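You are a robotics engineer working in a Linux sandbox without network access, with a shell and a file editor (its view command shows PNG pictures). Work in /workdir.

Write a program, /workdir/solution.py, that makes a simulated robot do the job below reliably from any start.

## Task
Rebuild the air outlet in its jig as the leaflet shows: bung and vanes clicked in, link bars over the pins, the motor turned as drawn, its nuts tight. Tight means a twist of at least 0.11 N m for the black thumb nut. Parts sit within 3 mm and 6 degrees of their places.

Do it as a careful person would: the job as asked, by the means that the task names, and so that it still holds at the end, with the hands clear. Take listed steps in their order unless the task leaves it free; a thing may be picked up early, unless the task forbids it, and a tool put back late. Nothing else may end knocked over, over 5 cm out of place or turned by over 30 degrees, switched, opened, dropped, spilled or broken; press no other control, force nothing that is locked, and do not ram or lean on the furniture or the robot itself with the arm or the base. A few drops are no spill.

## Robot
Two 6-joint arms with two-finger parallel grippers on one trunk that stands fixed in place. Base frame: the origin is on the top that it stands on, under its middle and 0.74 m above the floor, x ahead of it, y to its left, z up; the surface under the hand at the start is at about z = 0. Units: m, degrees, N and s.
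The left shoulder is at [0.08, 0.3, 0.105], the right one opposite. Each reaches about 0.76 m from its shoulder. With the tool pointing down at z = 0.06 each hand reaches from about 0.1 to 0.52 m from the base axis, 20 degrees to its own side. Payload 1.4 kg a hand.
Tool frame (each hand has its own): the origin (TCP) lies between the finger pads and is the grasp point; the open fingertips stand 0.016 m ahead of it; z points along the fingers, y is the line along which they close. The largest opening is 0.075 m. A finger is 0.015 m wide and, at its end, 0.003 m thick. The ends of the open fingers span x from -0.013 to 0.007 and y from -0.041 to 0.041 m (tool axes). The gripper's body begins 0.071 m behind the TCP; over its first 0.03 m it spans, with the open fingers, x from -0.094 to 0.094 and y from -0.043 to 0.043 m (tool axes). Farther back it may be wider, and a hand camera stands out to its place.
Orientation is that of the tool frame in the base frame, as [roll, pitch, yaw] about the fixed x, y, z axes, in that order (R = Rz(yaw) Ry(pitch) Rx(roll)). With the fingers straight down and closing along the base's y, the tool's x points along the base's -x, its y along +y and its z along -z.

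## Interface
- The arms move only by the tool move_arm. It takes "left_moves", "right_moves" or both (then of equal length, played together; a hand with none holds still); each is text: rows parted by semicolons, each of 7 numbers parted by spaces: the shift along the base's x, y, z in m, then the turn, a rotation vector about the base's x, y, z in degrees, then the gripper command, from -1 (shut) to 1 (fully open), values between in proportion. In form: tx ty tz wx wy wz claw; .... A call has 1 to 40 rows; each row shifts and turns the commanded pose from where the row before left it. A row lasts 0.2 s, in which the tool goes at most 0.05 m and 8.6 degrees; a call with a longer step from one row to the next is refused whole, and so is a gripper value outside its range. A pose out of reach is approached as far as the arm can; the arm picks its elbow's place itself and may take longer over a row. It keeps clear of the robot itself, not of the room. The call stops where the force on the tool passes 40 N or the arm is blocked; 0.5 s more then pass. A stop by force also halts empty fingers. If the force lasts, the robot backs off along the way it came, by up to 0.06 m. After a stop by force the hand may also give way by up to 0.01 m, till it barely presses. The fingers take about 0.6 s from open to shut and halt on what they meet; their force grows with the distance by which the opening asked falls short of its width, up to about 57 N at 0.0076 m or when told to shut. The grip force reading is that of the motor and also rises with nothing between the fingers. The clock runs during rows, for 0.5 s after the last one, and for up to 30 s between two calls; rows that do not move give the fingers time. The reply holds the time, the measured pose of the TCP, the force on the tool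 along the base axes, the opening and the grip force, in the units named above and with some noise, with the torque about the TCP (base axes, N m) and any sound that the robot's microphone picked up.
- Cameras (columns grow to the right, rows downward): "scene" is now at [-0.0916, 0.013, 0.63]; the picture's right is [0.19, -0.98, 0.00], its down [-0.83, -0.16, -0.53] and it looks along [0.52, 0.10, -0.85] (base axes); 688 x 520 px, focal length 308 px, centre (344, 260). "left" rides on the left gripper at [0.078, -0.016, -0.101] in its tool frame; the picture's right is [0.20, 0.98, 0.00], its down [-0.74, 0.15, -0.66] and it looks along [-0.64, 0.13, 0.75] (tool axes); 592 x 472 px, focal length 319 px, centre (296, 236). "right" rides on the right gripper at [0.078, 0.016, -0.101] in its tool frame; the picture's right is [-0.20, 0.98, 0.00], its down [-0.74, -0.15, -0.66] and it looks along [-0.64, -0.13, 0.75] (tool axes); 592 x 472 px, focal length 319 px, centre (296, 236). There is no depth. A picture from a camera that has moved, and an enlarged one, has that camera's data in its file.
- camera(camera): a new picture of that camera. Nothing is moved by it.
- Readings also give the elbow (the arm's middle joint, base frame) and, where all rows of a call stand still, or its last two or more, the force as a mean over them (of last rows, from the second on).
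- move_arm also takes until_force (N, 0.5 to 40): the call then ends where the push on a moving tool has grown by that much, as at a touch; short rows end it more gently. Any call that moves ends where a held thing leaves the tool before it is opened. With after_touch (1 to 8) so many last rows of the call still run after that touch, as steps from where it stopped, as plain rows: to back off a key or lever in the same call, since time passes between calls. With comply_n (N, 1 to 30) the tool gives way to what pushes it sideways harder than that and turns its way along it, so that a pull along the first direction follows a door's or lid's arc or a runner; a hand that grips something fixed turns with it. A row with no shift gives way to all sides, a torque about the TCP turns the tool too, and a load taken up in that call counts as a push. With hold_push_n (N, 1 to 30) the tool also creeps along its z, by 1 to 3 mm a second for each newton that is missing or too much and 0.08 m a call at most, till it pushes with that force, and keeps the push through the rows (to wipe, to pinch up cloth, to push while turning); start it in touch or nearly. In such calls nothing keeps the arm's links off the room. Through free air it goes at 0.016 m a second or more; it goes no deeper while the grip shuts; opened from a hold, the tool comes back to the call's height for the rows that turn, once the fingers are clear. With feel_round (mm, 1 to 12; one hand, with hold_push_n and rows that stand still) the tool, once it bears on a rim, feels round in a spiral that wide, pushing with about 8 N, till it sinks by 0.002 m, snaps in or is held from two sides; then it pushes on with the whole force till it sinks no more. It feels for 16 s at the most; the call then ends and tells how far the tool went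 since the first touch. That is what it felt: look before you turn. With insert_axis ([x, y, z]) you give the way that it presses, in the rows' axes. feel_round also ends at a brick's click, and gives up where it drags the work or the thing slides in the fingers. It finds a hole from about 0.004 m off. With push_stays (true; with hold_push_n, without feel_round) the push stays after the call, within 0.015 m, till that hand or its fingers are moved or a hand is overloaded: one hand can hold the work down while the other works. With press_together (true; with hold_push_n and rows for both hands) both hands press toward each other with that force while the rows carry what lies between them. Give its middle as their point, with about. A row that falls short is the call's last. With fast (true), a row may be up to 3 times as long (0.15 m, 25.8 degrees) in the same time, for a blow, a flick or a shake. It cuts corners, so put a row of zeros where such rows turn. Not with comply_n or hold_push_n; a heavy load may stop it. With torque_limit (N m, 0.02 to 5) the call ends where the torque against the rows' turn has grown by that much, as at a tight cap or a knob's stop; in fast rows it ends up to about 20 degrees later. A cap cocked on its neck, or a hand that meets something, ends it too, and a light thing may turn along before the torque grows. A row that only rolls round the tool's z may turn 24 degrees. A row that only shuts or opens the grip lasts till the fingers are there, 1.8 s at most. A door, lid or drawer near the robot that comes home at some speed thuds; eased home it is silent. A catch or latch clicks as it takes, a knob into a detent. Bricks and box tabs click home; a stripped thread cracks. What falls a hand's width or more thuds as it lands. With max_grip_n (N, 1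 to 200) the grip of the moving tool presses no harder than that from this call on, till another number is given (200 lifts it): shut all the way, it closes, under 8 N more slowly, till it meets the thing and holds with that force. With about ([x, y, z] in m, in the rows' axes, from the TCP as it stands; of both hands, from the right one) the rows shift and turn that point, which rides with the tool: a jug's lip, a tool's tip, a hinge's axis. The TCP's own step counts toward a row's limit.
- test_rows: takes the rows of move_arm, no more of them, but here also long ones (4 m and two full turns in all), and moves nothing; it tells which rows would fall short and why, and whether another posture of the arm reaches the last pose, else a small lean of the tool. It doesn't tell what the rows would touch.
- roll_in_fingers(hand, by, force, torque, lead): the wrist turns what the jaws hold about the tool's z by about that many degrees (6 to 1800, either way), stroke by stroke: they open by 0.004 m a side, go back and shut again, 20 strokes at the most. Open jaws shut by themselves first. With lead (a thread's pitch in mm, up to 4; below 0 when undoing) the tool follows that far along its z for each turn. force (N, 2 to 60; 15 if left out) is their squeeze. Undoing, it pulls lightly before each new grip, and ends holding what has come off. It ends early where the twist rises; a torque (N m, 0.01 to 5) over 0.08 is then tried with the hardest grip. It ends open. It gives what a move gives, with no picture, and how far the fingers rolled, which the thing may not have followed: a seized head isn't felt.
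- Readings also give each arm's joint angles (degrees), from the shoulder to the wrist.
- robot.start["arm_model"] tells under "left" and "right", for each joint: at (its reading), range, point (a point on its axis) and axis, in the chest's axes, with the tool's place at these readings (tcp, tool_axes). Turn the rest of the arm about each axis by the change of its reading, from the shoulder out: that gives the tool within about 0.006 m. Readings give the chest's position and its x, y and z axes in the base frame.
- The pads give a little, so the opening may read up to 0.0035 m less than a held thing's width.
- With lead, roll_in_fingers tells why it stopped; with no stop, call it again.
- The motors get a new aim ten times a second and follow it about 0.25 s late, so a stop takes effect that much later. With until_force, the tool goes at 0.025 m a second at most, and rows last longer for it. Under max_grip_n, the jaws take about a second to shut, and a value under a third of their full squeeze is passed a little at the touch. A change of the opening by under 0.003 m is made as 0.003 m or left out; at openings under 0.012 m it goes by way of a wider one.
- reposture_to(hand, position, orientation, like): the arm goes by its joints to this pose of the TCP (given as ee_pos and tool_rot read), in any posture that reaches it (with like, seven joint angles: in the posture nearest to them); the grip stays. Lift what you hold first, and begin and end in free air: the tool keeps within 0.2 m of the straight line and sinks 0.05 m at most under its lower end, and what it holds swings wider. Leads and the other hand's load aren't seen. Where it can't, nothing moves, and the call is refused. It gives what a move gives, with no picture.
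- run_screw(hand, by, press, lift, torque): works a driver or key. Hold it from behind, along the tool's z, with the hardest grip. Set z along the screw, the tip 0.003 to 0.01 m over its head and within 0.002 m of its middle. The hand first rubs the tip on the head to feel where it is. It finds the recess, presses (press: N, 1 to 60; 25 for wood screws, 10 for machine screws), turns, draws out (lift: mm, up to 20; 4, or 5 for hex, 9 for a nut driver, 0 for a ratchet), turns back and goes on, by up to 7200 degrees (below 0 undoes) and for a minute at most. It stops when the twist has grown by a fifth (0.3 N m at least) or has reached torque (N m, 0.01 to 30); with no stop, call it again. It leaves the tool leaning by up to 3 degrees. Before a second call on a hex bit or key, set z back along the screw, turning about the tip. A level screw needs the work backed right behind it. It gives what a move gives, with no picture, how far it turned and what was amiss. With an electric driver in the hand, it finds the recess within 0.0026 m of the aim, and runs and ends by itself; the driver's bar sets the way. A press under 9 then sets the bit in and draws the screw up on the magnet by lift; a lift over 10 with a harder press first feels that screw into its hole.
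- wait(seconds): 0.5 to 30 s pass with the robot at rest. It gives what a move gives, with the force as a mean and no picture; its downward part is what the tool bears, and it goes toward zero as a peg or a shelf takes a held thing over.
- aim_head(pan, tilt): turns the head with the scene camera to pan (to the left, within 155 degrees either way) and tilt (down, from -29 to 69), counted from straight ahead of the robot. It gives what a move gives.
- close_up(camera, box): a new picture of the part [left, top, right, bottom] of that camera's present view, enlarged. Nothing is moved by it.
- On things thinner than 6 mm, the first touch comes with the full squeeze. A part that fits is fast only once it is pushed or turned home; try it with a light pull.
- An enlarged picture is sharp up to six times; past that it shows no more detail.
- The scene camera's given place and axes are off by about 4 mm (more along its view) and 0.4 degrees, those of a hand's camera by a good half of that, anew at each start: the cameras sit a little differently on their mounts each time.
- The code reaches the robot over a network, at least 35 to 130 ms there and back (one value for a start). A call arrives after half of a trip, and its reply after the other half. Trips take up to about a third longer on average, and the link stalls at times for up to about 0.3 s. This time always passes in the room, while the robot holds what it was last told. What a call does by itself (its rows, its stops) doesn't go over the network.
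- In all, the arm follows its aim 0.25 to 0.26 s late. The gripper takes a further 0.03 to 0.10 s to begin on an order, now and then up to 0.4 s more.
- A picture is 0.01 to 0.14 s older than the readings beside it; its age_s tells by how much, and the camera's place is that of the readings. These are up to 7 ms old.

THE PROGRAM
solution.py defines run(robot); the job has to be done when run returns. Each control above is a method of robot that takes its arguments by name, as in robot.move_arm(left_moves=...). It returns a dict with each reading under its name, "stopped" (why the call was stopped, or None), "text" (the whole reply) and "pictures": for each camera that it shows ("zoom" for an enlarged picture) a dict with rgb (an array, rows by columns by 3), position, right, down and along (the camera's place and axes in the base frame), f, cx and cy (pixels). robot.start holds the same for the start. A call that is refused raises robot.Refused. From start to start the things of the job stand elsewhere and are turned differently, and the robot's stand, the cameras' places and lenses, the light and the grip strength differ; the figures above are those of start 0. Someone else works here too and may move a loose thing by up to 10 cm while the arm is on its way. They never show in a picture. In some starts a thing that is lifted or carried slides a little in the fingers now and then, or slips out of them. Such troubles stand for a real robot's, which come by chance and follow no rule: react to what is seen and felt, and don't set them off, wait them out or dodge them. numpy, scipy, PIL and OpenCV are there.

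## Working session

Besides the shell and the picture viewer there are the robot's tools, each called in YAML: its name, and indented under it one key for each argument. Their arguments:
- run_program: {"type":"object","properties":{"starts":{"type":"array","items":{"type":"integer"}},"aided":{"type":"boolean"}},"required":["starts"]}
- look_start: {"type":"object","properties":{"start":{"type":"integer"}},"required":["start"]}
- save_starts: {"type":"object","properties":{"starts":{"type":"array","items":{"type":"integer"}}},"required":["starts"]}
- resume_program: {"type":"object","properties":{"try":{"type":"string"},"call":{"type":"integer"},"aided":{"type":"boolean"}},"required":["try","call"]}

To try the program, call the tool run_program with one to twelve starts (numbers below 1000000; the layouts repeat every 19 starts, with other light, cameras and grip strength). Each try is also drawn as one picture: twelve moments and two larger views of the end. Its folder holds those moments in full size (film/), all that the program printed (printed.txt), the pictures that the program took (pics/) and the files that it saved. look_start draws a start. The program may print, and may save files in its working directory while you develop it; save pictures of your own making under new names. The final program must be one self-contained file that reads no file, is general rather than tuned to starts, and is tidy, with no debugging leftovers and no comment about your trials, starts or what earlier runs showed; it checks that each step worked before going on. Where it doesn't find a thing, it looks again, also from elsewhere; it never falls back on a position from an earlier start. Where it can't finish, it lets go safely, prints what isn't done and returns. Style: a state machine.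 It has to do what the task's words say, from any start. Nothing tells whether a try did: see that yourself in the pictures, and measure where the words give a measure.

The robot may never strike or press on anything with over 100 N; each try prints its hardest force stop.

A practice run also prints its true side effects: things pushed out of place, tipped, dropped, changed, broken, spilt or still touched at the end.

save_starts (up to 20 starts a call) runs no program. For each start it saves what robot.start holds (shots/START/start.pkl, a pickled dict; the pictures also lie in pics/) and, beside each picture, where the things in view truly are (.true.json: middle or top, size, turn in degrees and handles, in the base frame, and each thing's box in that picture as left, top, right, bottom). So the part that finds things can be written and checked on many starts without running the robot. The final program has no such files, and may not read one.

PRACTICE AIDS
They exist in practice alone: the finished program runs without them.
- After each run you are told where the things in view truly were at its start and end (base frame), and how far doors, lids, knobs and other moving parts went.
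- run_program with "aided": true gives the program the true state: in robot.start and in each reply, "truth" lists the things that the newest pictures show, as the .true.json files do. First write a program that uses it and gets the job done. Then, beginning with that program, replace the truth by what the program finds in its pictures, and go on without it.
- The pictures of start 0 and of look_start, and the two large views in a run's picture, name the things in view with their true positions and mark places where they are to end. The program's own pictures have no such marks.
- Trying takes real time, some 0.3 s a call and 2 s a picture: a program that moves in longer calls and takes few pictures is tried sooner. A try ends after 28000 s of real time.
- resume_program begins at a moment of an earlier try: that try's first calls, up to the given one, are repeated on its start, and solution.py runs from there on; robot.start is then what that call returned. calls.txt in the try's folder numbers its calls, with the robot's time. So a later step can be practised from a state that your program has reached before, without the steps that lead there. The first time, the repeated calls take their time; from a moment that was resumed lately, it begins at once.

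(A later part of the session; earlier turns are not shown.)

View /workdir/tmp/m.png

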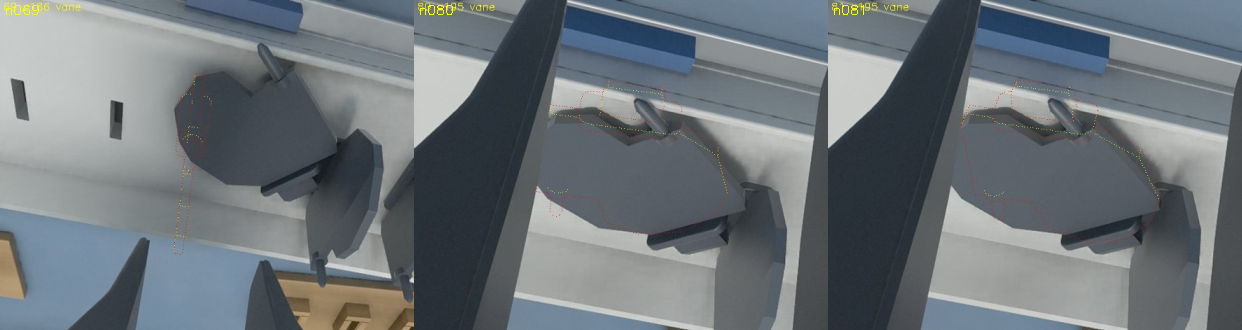

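```bash
cd /workdir
sed -n 1,187p src/b_shape.py | grep -n -A14 "^def spots\|^def dots\|^def rim\|^class Model\|def distance"; sed -n 1,60p dev.py | cut -c1-220
```

```text
38:    def distance(self, points, radii=0.0, most=0.03):
39-        """How far balls keep from the solids; any distance beyond the most counts as that."""
40-        flat = points.reshape(-1, 3)
41-        radii = np.broadcast_to(radii, points.shape[:-1]).ravel()
42-        low, high = (flat.T + k * (radii + most) for k in (-1, 1))
43-        out = np.full(len(flat), most)
44-        for solid in self.solids:
45-            axes, middle, half, round_ = solid[:3, :3], solid[:3, 3], solid[:3, 4], solid[3, 4]
46-            near = np.flatnonzero(low[2] < middle[2] + np.abs(axes[2]) @ half)
47-            for k, extent in enumerate(np.abs(axes[:2]) @ half):
48-                near = near[(low[k, near] < middle[k] + extent) & (high[k, near] > middle[k] - extent)]
49-            x, y, z = (np.abs((flat[near] - middle) @ axes) - half + (round_, round_, 0)).T
50-            out[near] = np.minimum(out[near], beyond(beyond(x, y) - round_, z) - radii[near])
51-        return out.reshape(points.shape[:-1])
52-
--
157:def dots(shape, n=40):
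158-    """Points spread over a shape's faces, with their normals."""
159-    a, b, c = shape.triangles.transpose(1, 0, 2)
160-    normal = np.cross(b - a, c - a)
161-    area = np.cumsum(np.linalg.norm(normal, axis=1))
162-    k = np.searchsorted(area, (np.arange(n) + 0.5) / n * area[-1])
163-    u, v = (np.arange(n)[:, None] * (0.7549, 0.5698) % 1).T[..., None]
164-    u, v = np.where(u + v > 1, 1 - u, u), np.where(u + v > 1, 1 - v, v)
165-    return a[k] + u * (b - a)[k] + v * (c - a)[k], unit(normal[k])
166-
167-
168:def spots(xs, ys, z):
169-    """A grid of points (mm) on a level face."""
170-    points = np.array([(x, y, z) for x in xs for y in ys], float) * MM
171-    return points, np.tile(EZ, (len(points), 1))
172-
173-
174:def rim(half_x, half_y, away=9):
175-    """A patch of bare table round a board."""
176-    x, y = half_x + away, half_y + away
177-    sides = spots((-x, x), (-half_y, 0, half_y), 0), spots((-half_x, 0, half_x), (-y, y), 0)
178-    return "table", 1, tuple(map(np.concatenate, zip(*sides)))
179-
180-
181:class Model:
182-    """A shape with patches of colour: (name of the colour, weight, points and normals)."""
183-
184-    def __init__(self, shape, *patches):
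185-        self.shape, self.patches = shape, patches
186-
187-
import glob,json,pickle,os
import numpy as np, cv2
np.set_printoptions(precision=2,suppress=True,linewidth=180)
for _f in sorted(glob.glob('/workdir/src/*.py')): exec(compile(open(_f).read(),_f,'exec'),globals())
from mont import mont
def load(path):
    path=glob.glob(path if path.endswith('.png') else path+'*.png')[0]
    d=json.load(open(path[:-4]+'.json')); d['rgb']=cv2.imread(path)[:,:,::-1].copy(); p=Picture(d); p.name=path; return p
def canvas(pic,k=1,gamma=0.7):
    im=(255*(pic.rgb[:,:,::-1]/255.)**gamma).astype(np.uint8)
    return cv2.resize(im,None,fx=k,fy=k,interpolation=cv2.INTER_CUBIC) if k!=1 else np.ascontiguousarray(im)
def draw(im,pic,shape,placed,obst=None,k=1,col=(0,255,0),step=4):
    o=Outline(shape,placed,pic,obst,step=step,most=3000)
    for p,b in zip(o.pixels,o.border):
        q=np.round((p+0.5)*k-0.5).astype(int)
        if 0<=q[0]<im.shape[1] and 0<=q[1]<im.shape[0]: im[q[1]:q[1]+(2 if k>1.5 else 1),q[0]:q[0]+(2 if k>1.5 else 1)]=col if b else (0,200,255)
    return im
def onplane(pic,px,z,T=None):
    T=pic.pose if T is None else T
    d=pic.ray(px)@T[:3,:3].T
    return T[:3,3]+d*((z-T[2,3])/d[...,2])[...,None]
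def grid(pic,box,k,gamma=0.6,every=20):
    x0,y0,x1,y1=box
    im=canvas(pic,1,gamma)[y0:y1,x0:x1]; im=cv2.resize(im,None,fx=k,fy=k,interpolation=cv2.INTER_CUBIC)
    for x in range(-(-x0//every)*every,x1,every):
        X=int((x-x0+0.5)*k); cv2.putText(im,str(x),(X-10,10),0,0.35,(0,255,255),1)
        for y in range(-(-y0//every)*every,y1,every):
            Y=int((y-y0+0.5)*k); cv2.drawMarker(im,(X,Y),(0,255,255),0,5)
    for y in range(-(-y0//every)*every,y1,every): cv2.putText(im,str(y),(0,int((y-y0+0.5)*k)+4),0,0.35,(0,255,255),1)
    return im
def shapefit(fn,par,sig,groups,reach=(6,4,3,3),verbose=True):
    """groups: list of dict(pics=[..],pose=cam-from-object,doubt=..,obst=..)"""
    names=[k for k in par if sig.get(k,sig.get('*',1))>0]; p0=dict(par); par=dict(par); n=len(names)
    S=np.array([sig.get(k,sig.get('*',1)) for k in names])
    for g in groups: g.setdefault('prior',g['pose'].copy())
    for span in reach:
        cache={}
        rows=[];offs=[];strs=[]
        N=n+6*len(groups)
        for gi,g in enumerate(groups):
            a=g.get('arg',())
            if a not in cache:
                sh=fn(par,*a); cache[a]=sh,[(fn({**par,k:par[k]+0.01},*a).ends-sh.ends)/0.01 for k in names]
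            sh,d=cache[a]
            for pic in g['pics']:
                o=Outline(sh,g['pose'],pic,g.get('obst'),step=5,most=900)
                if len(o.edge)<4: continue
                p=apply(g['pose'],o.points)
                pull=np.c_[o.across,-np.sum(o.across*p[:,:2],1)/p[:,2]]*pic.f/p[:,2:]@g['pose'][:3,:3]
                A=np.zeros((len(p),N)); A[:,n+6*gi:n+6*gi+6]=np.c_[pull,np.cross(o.points,pull)]
                for j,dd in enumerate(d):
                    A[:,j]=np.sum(pull*(dd[o.edge,0]*(1-o.share[:,None])+dd[o.edge,1]*o.share[:,None]),1)
                w,s=o.search(pic,span); rows.append(A);offs.append(w);strs.append(s)
        A,offs,strs=map(np.concatenate,(rows,offs,strs))
        stiff=np.linalg.inv(__import__("scipy.linalg").linalg.block_diag(np.diag(S**2.),*[g["doubt"] for g in groups]))
        away=np.r_[[par[k]-p0[k] for k in names],np.concatenate([as_six(inv(g['prior'])@g['pose']) for g in groups])]
        move=np.zeros(N)
        for width in np.geomspace(0.6*span,max(0.7,0.15*span),10):
            miss=offs-(A@move)[:,None]; w=strs*np.exp(-0.5*(miss/width)**2); w/=w.sum(1,keepdims=True)+0.25
            tot=w.sum(1)/(2+width**2); info=A.T@(A*tot[:,None])+stiff
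```

```bash
cd /workdir && ls && wc -l src/* && cp -r src tmp/src_ctx12a && cat src/a_head.py src/b_shape.py
```

```text
build.py
dev.py
dry.py
ed.py
exp
fit_boards.py
fit_fingers.py
fit_frame.py
fit_more.py
fit_motor.py
fit_parts.py
fit_vane.py
fit_vane2.py
fr1.py
fr2.py
fr3.py
fr4.py
fr5.py
fr6.py
fr7.py
fr8.py
kin.py
lib0.py
mock.py
mont.py
pics
runs
shots
snap.py
solution.py
src
start0
t1.py
tmp
   112 src/a_head.py
   187 src/b_shape.py
   147 src/c_models.py
   345 src/d_fit.py
   357 src/e_arm.py
   119 src/f_kinds.py
   144 src/g_world.py
   214 src/h_plan.py
   103 src/i_scout.py
   515 src/j_job.py
  2243 total
"""Rebuilds the air conditioner outlet in its jig: bung, vanes, link bars, motor, nuts.

Parts are found in the pictures by fitting the outlines of small 3-D models.  The hand
cameras see the held part and the outlet frame together, and the arms are steered by
the difference between the two, with their joint friction made up for.  Units: m, rad.
"""
from contextlib import suppress
from enum import Enum, auto

import cv2
import numpy as np
from scipy import ndimage
from scipy.linalg import block_diag
from scipy.sparse.csgraph import dijkstra
from scipy.spatial import ConvexHull
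from scipy.spatial.transform import Rotation

MM = 1e-3
DEG = np.pi / 180
EX, EY, EZ = np.eye(3)
OPEN = 75 * MM
RANDOM = np.random.default_rng(0)


# ---------------------------------------------------------------------------- poses

def rot(vector):
    """Rotation matrix of a rotation vector."""
    return cv2.Rodrigues(np.array(vector, float))[0]


def rotvec(matrix):
    return Rotation.from_matrix(matrix[:3, :3]).as_rotvec()


def square(matrix):
    """The rotation nearest to a matrix of rounded numbers."""
    return Rotation.from_matrix(np.array(matrix, float)).as_matrix()


def unit(v):
    v = np.asarray(v, float)
    return v / (np.linalg.norm(v, axis=-1, keepdims=True) + 1e-12)


def wrap(angle):
    return (angle + np.pi) % (2 * np.pi) - np.pi


def pose(position=(0, 0, 0), rotation=None):
    t = np.eye(4)
    t[:3, 3] = position
    if rotation is not None:
        t[:3, :3] = rotation
    return t


def shift(x=0.0, y=0.0, z=0.0):
    return pose((x, y, z))


def turn(axis, angle):
    return pose(rotation=rot(np.asarray(axis) * angle))


def flat_pose(x, y, z, yaw):
    """The pose, or poses, of a thing that is only turned about the vertical."""
    x, y, z, yaw = np.broadcast_arrays(x, y, z, yaw)
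    c, s, o = np.cos(yaw), np.sin(yaw), np.zeros(x.shape)
    return np.stack([c, -s, o, x, s, c, o, y, o, o, o + 1, z, o, o, o, o + 1], -1).reshape(x.shape + (4, 4))


def yaw_of(t):
    return np.arctan2(t[1, 0], t[0, 0])


def inv(t):
    return pose(-t[:3, :3].T @ t[:3, 3], t[:3, :3].T)


def apply(t, points):
    return np.asarray(points, float) @ t[:3, :3].T + t[:3, 3]


def offset(six):
    """Pose of a shift and a rotation vector."""
    return pose(six[:3], rot(six[3:]))


def as_six(t):
    return np.r_[t[:3, 3], rotvec(t)]


def close_to(a, b, distance, angle):
    """Whether two poses differ by less than a distance along each axis and an angle."""
    return np.all(np.abs(a[:3, 3] - b[:3, 3]) < distance) and np.linalg.norm(rotvec(inv(a) @ b)) < angle


def adjoint(t):
    """Turns a small shift and turn, given in the axes t, into the same motion in those t stands in."""
    r = t[:3, :3]
    return np.block([[r, np.cross(t[:3, 3], r.T).T], [0 * r, r]])


def spread(*values, of=None):
    """Covariance of three errors in mm and three in degrees.

    They are along and about a thing's own axes or, given its pose, the axes it stands in.
    """
    axes = np.kron(np.eye(2), np.eye(3) if of is None else of[:3, :3])
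    return axes.T @ np.diag(np.square(np.multiply(values, [MM, MM, MM, DEG, DEG, DEG]))) @ axes


# --------------------------------------------------------------------------- shapes

class Shape:
    """Edges to look for in a picture, triangles that hide them, and solids to keep clear of.

    Each edge has two ends, the normals of its two faces, and a shade: 0 on a body,
    1 round a patch on a face, 2 round a hole, which is known to be darker.
    Each solid is a box: its pose, then its half sizes and the radius of its upright edges.
    """

    def __init__(self, ends=(), normals=(), shade=(), triangles=(), solids=()):
        self.ends = np.reshape(ends, (-1, 2, 3))
        self.normals = np.reshape(normals, (-1, 2, 3))
        self.shade = np.reshape(shade, -1)
        self.triangles = np.reshape(triangles, (-1, 3, 3))
        self.solids = np.reshape(solids, (-1, 4, 5))

    def __add__(self, other):
        return join([self, other])

    def at(self, t):
        return Shape(apply(t, self.ends), self.normals @ t[:3, :3].T, self.shade, apply(t, self.triangles),
                     np.concatenate([t @ self.solids[..., :4], self.solids[..., 4:]], 2))

    def mute(self):
        """The same body as a mere obstacle."""
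        return Shape(triangles=self.triangles, solids=self.solids)

    def lines(self):
        return Shape(self.ends, self.normals, self.shade)

    def only(self, test):
        """Keeps the edges whose middle (x, y, z in mm) passes the test."""
        keep = test(*(self.ends.mean(1) / MM).T)
        return Shape(self.ends[keep], self.normals[keep], self.shade[keep], self.triangles, self.solids)

    def distance(self, points, radii=0.0, most=0.03):
        """How far balls keep from the solids; any distance beyond the most counts as that."""
        flat = points.reshape(-1, 3)
        radii = np.broadcast_to(radii, points.shape[:-1]).ravel()
        low, high = (flat.T + k * (radii + most) for k in (-1, 1))
        out = np.full(len(flat), most)
        for solid in self.solids:
            axes, middle, half, round_ = solid[:3, :3], solid[:3, 3], solid[:3, 4], solid[3, 4]
            near = np.flatnonzero(low[2] < middle[2] + np.abs(axes[2]) @ half)
            for k, extent in enumerate(np.abs(axes[:2]) @ half):
                near = near[(low[k, near] < middle[k] + extent) & (high[k, near] > middle[k] - extent)]
            x, y, z = (np.abs((flat[near] - middle) @ axes) - half + (round_, round_, 0)).T
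            out[near] = np.minimum(out[near], beyond(beyond(x, y) - round_, z) - radii[near])
        return out.reshape(points.shape[:-1])


def beyond(a, b):
    """Signed distance from a square corner, given those from its two sides."""
    return np.hypot(np.maximum(a, 0), np.maximum(b, 0)) + np.minimum(np.maximum(a, b), 0)


def join(shapes):
    return Shape(*(np.concatenate(part) for part in zip(*(vars(s).values() for s in [Shape(), *shapes]))))


def solid(low, high, round_=0.0):
    """A box to keep clear of, between two corners (m)."""
    return Shape(solids=np.c_[pose(np.add(low, high) / 2), np.r_[np.subtract(high, low) / 2, round_]])


def cover(outline):
    """Splits a simple counter-clockwise polygon into triangles of indices."""
    def area(a, b, c):
        return (b[0] - a[0]) * (c[1] - a[1]) - (b[1] - a[1]) * (c[0] - a[0])

    left, out = list(range(len(outline))), []
    while len(left) > 2:
        for k in range(len(left)):
            ear = [left[k - 2], left[k - 1], left[k]]
            a, b, c = outline[ear]
            if area(a, b, c) >= 0 and not any(
                    min(area(a, b, p), area(b, c, p), area(c, a, p)) > 0
                    for p in outline[[i for i in left if i not in ear]]):
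                break
        out.append(ear)
        left.remove(ear[1])
    return out


def loft(rings, round_=0.0):
    """Closed body through counter-clockwise rings of points (mm), from the bottom up."""
    rings = np.array(rings, float) * MM
    ahead = np.roll(rings, -1, 1)
    side = unit(np.cross(ahead[1:] - rings[:-1], rings[1:] - ahead[:-1]))
    lids = np.broadcast_to(EZ, (1,) + rings.shape[1:])
    faces = np.concatenate([-lids, side, lids])
    ends = [np.stack([rings, ahead], 2), np.stack([rings[:-1], rings[1:]], 2)]
    normals = [np.stack([faces[:-1], faces[1:]], 2), np.stack([np.roll(side, 1, 1), side], 2)]
    ends, normals = (np.concatenate([a.reshape(-1, 2, 3) for a in x]) for x in (ends, normals))
    walls = [np.stack([rings[:-1], ahead[:-1], ahead[1:]], 2),
             np.stack([rings[:-1], ahead[1:], rings[1:]], 2)]
    lid = np.array(cover(rings[0, :, :2]))
    triangles = [w.reshape(-1, 3, 3) for w in walls] + [rings[-1][lid], rings[0][lid[:, ::-1]]]
    return Shape(ends, normals, np.zeros(len(ends)), np.concatenate(triangles),
                 solid(rings.min((0, 1)), rings.max((0, 1)), round_ * MM).solids)


def level(outline, z):
    return np.c_[outline, np.full(len(outline), z)]


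def circle(radius, x=0.0, y=0.0, n=24):
    a = (np.arange(n) + 0.5) * 2 * np.pi / n
    radius *= 2 / (1 + np.cos(np.pi / n))
    return np.c_[x + radius * np.cos(a), y + radius * np.sin(a)]


def rectangle(x0, x1, y0, y1):
    return np.array([(x0, y0), (x1, y0), (x1, y1), (x0, y1)], float)


def rounded(half_x, half_y, radius, x=0.0, y=0.0):
    a = (np.arange(4)[:, None] + np.linspace(0, 1, 4)) * np.pi / 2
    corner = np.array([(1, 1), (-1, 1), (-1, -1), (1, -1)]) * (half_x - radius, half_y - radius)
    return (corner[:, None] + radius * np.stack([np.cos(a), np.sin(a)], 2)).reshape(-1, 2) + (x, y)


def prism(outline, z0, z1):
    return loft([level(outline, z0), level(outline, z1)])


def box(x0, x1, y0, y1, z0, z1):
    return prism(rectangle(x0, x1, y0, y1), z0, z1)


def lathe(profile, x=0.0, y=0.0, n=24):
    """Round body of (radius, z) pairs."""
    return loft([level(circle(r, x, y, n), z) for r, z in profile], max(profile)[0])


def hole(outline, z, dark=True):
    """Rim of a hole, or of a patch that need not be dark, in a level face."""
    ring = level(outline, z) * MM
    ahead = np.roll(ring, -1, 0)
    wall = unit(np.cross(EZ, ahead - ring))
    return Shape(np.stack([ring, ahead], 1), np.stack([np.tile(EZ, (len(ring), 1)), wall], 1),
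                 np.full(len(ring), 1 + dark))


def hull(points):
    """Convex obstacle round some points (mm)."""
    points = np.array(points, float) * MM
    h = ConvexHull(points)
    t = points[h.simplices]
    flip = np.sum(np.cross(t[:, 1] - t[:, 0], t[:, 2] - t[:, 0]) * h.equations[:, :3], 1) < 0
    t[flip] = t[flip, ::-1]
    return Shape(triangles=t)


def dots(shape, n=40):
    """Points spread over a shape's faces, with their normals."""
    a, b, c = shape.triangles.transpose(1, 0, 2)
    normal = np.cross(b - a, c - a)
    area = np.cumsum(np.linalg.norm(normal, axis=1))
    k = np.searchsorted(area, (np.arange(n) + 0.5) / n * area[-1])
    u, v = (np.arange(n)[:, None] * (0.7549, 0.5698) % 1).T[..., None]
    u, v = np.where(u + v > 1, 1 - u, u), np.where(u + v > 1, 1 - v, v)
    return a[k] + u * (b - a)[k] + v * (c - a)[k], unit(normal[k])


def spots(xs, ys, z):
    """A grid of points (mm) on a level face."""
    points = np.array([(x, y, z) for x in xs for y in ys], float) * MM
    return points, np.tile(EZ, (len(points), 1))


def rim(half_x, half_y, away=9):
    """A patch of bare table round a board."""
    x, y = half_x + away, half_y + away
    sides = spots((-x, x), (-half_y, 0, half_y), 0), spots((-half_x, 0, half_x), (-y, y), 0)
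    return "table", 1, tuple(map(np.concatenate, zip(*sides)))


class Model:
    """A shape with patches of colour: (name of the colour, weight, points and normals)."""

    def __init__(self, shape, *patches):
        self.shape, self.patches = shape, patches
```

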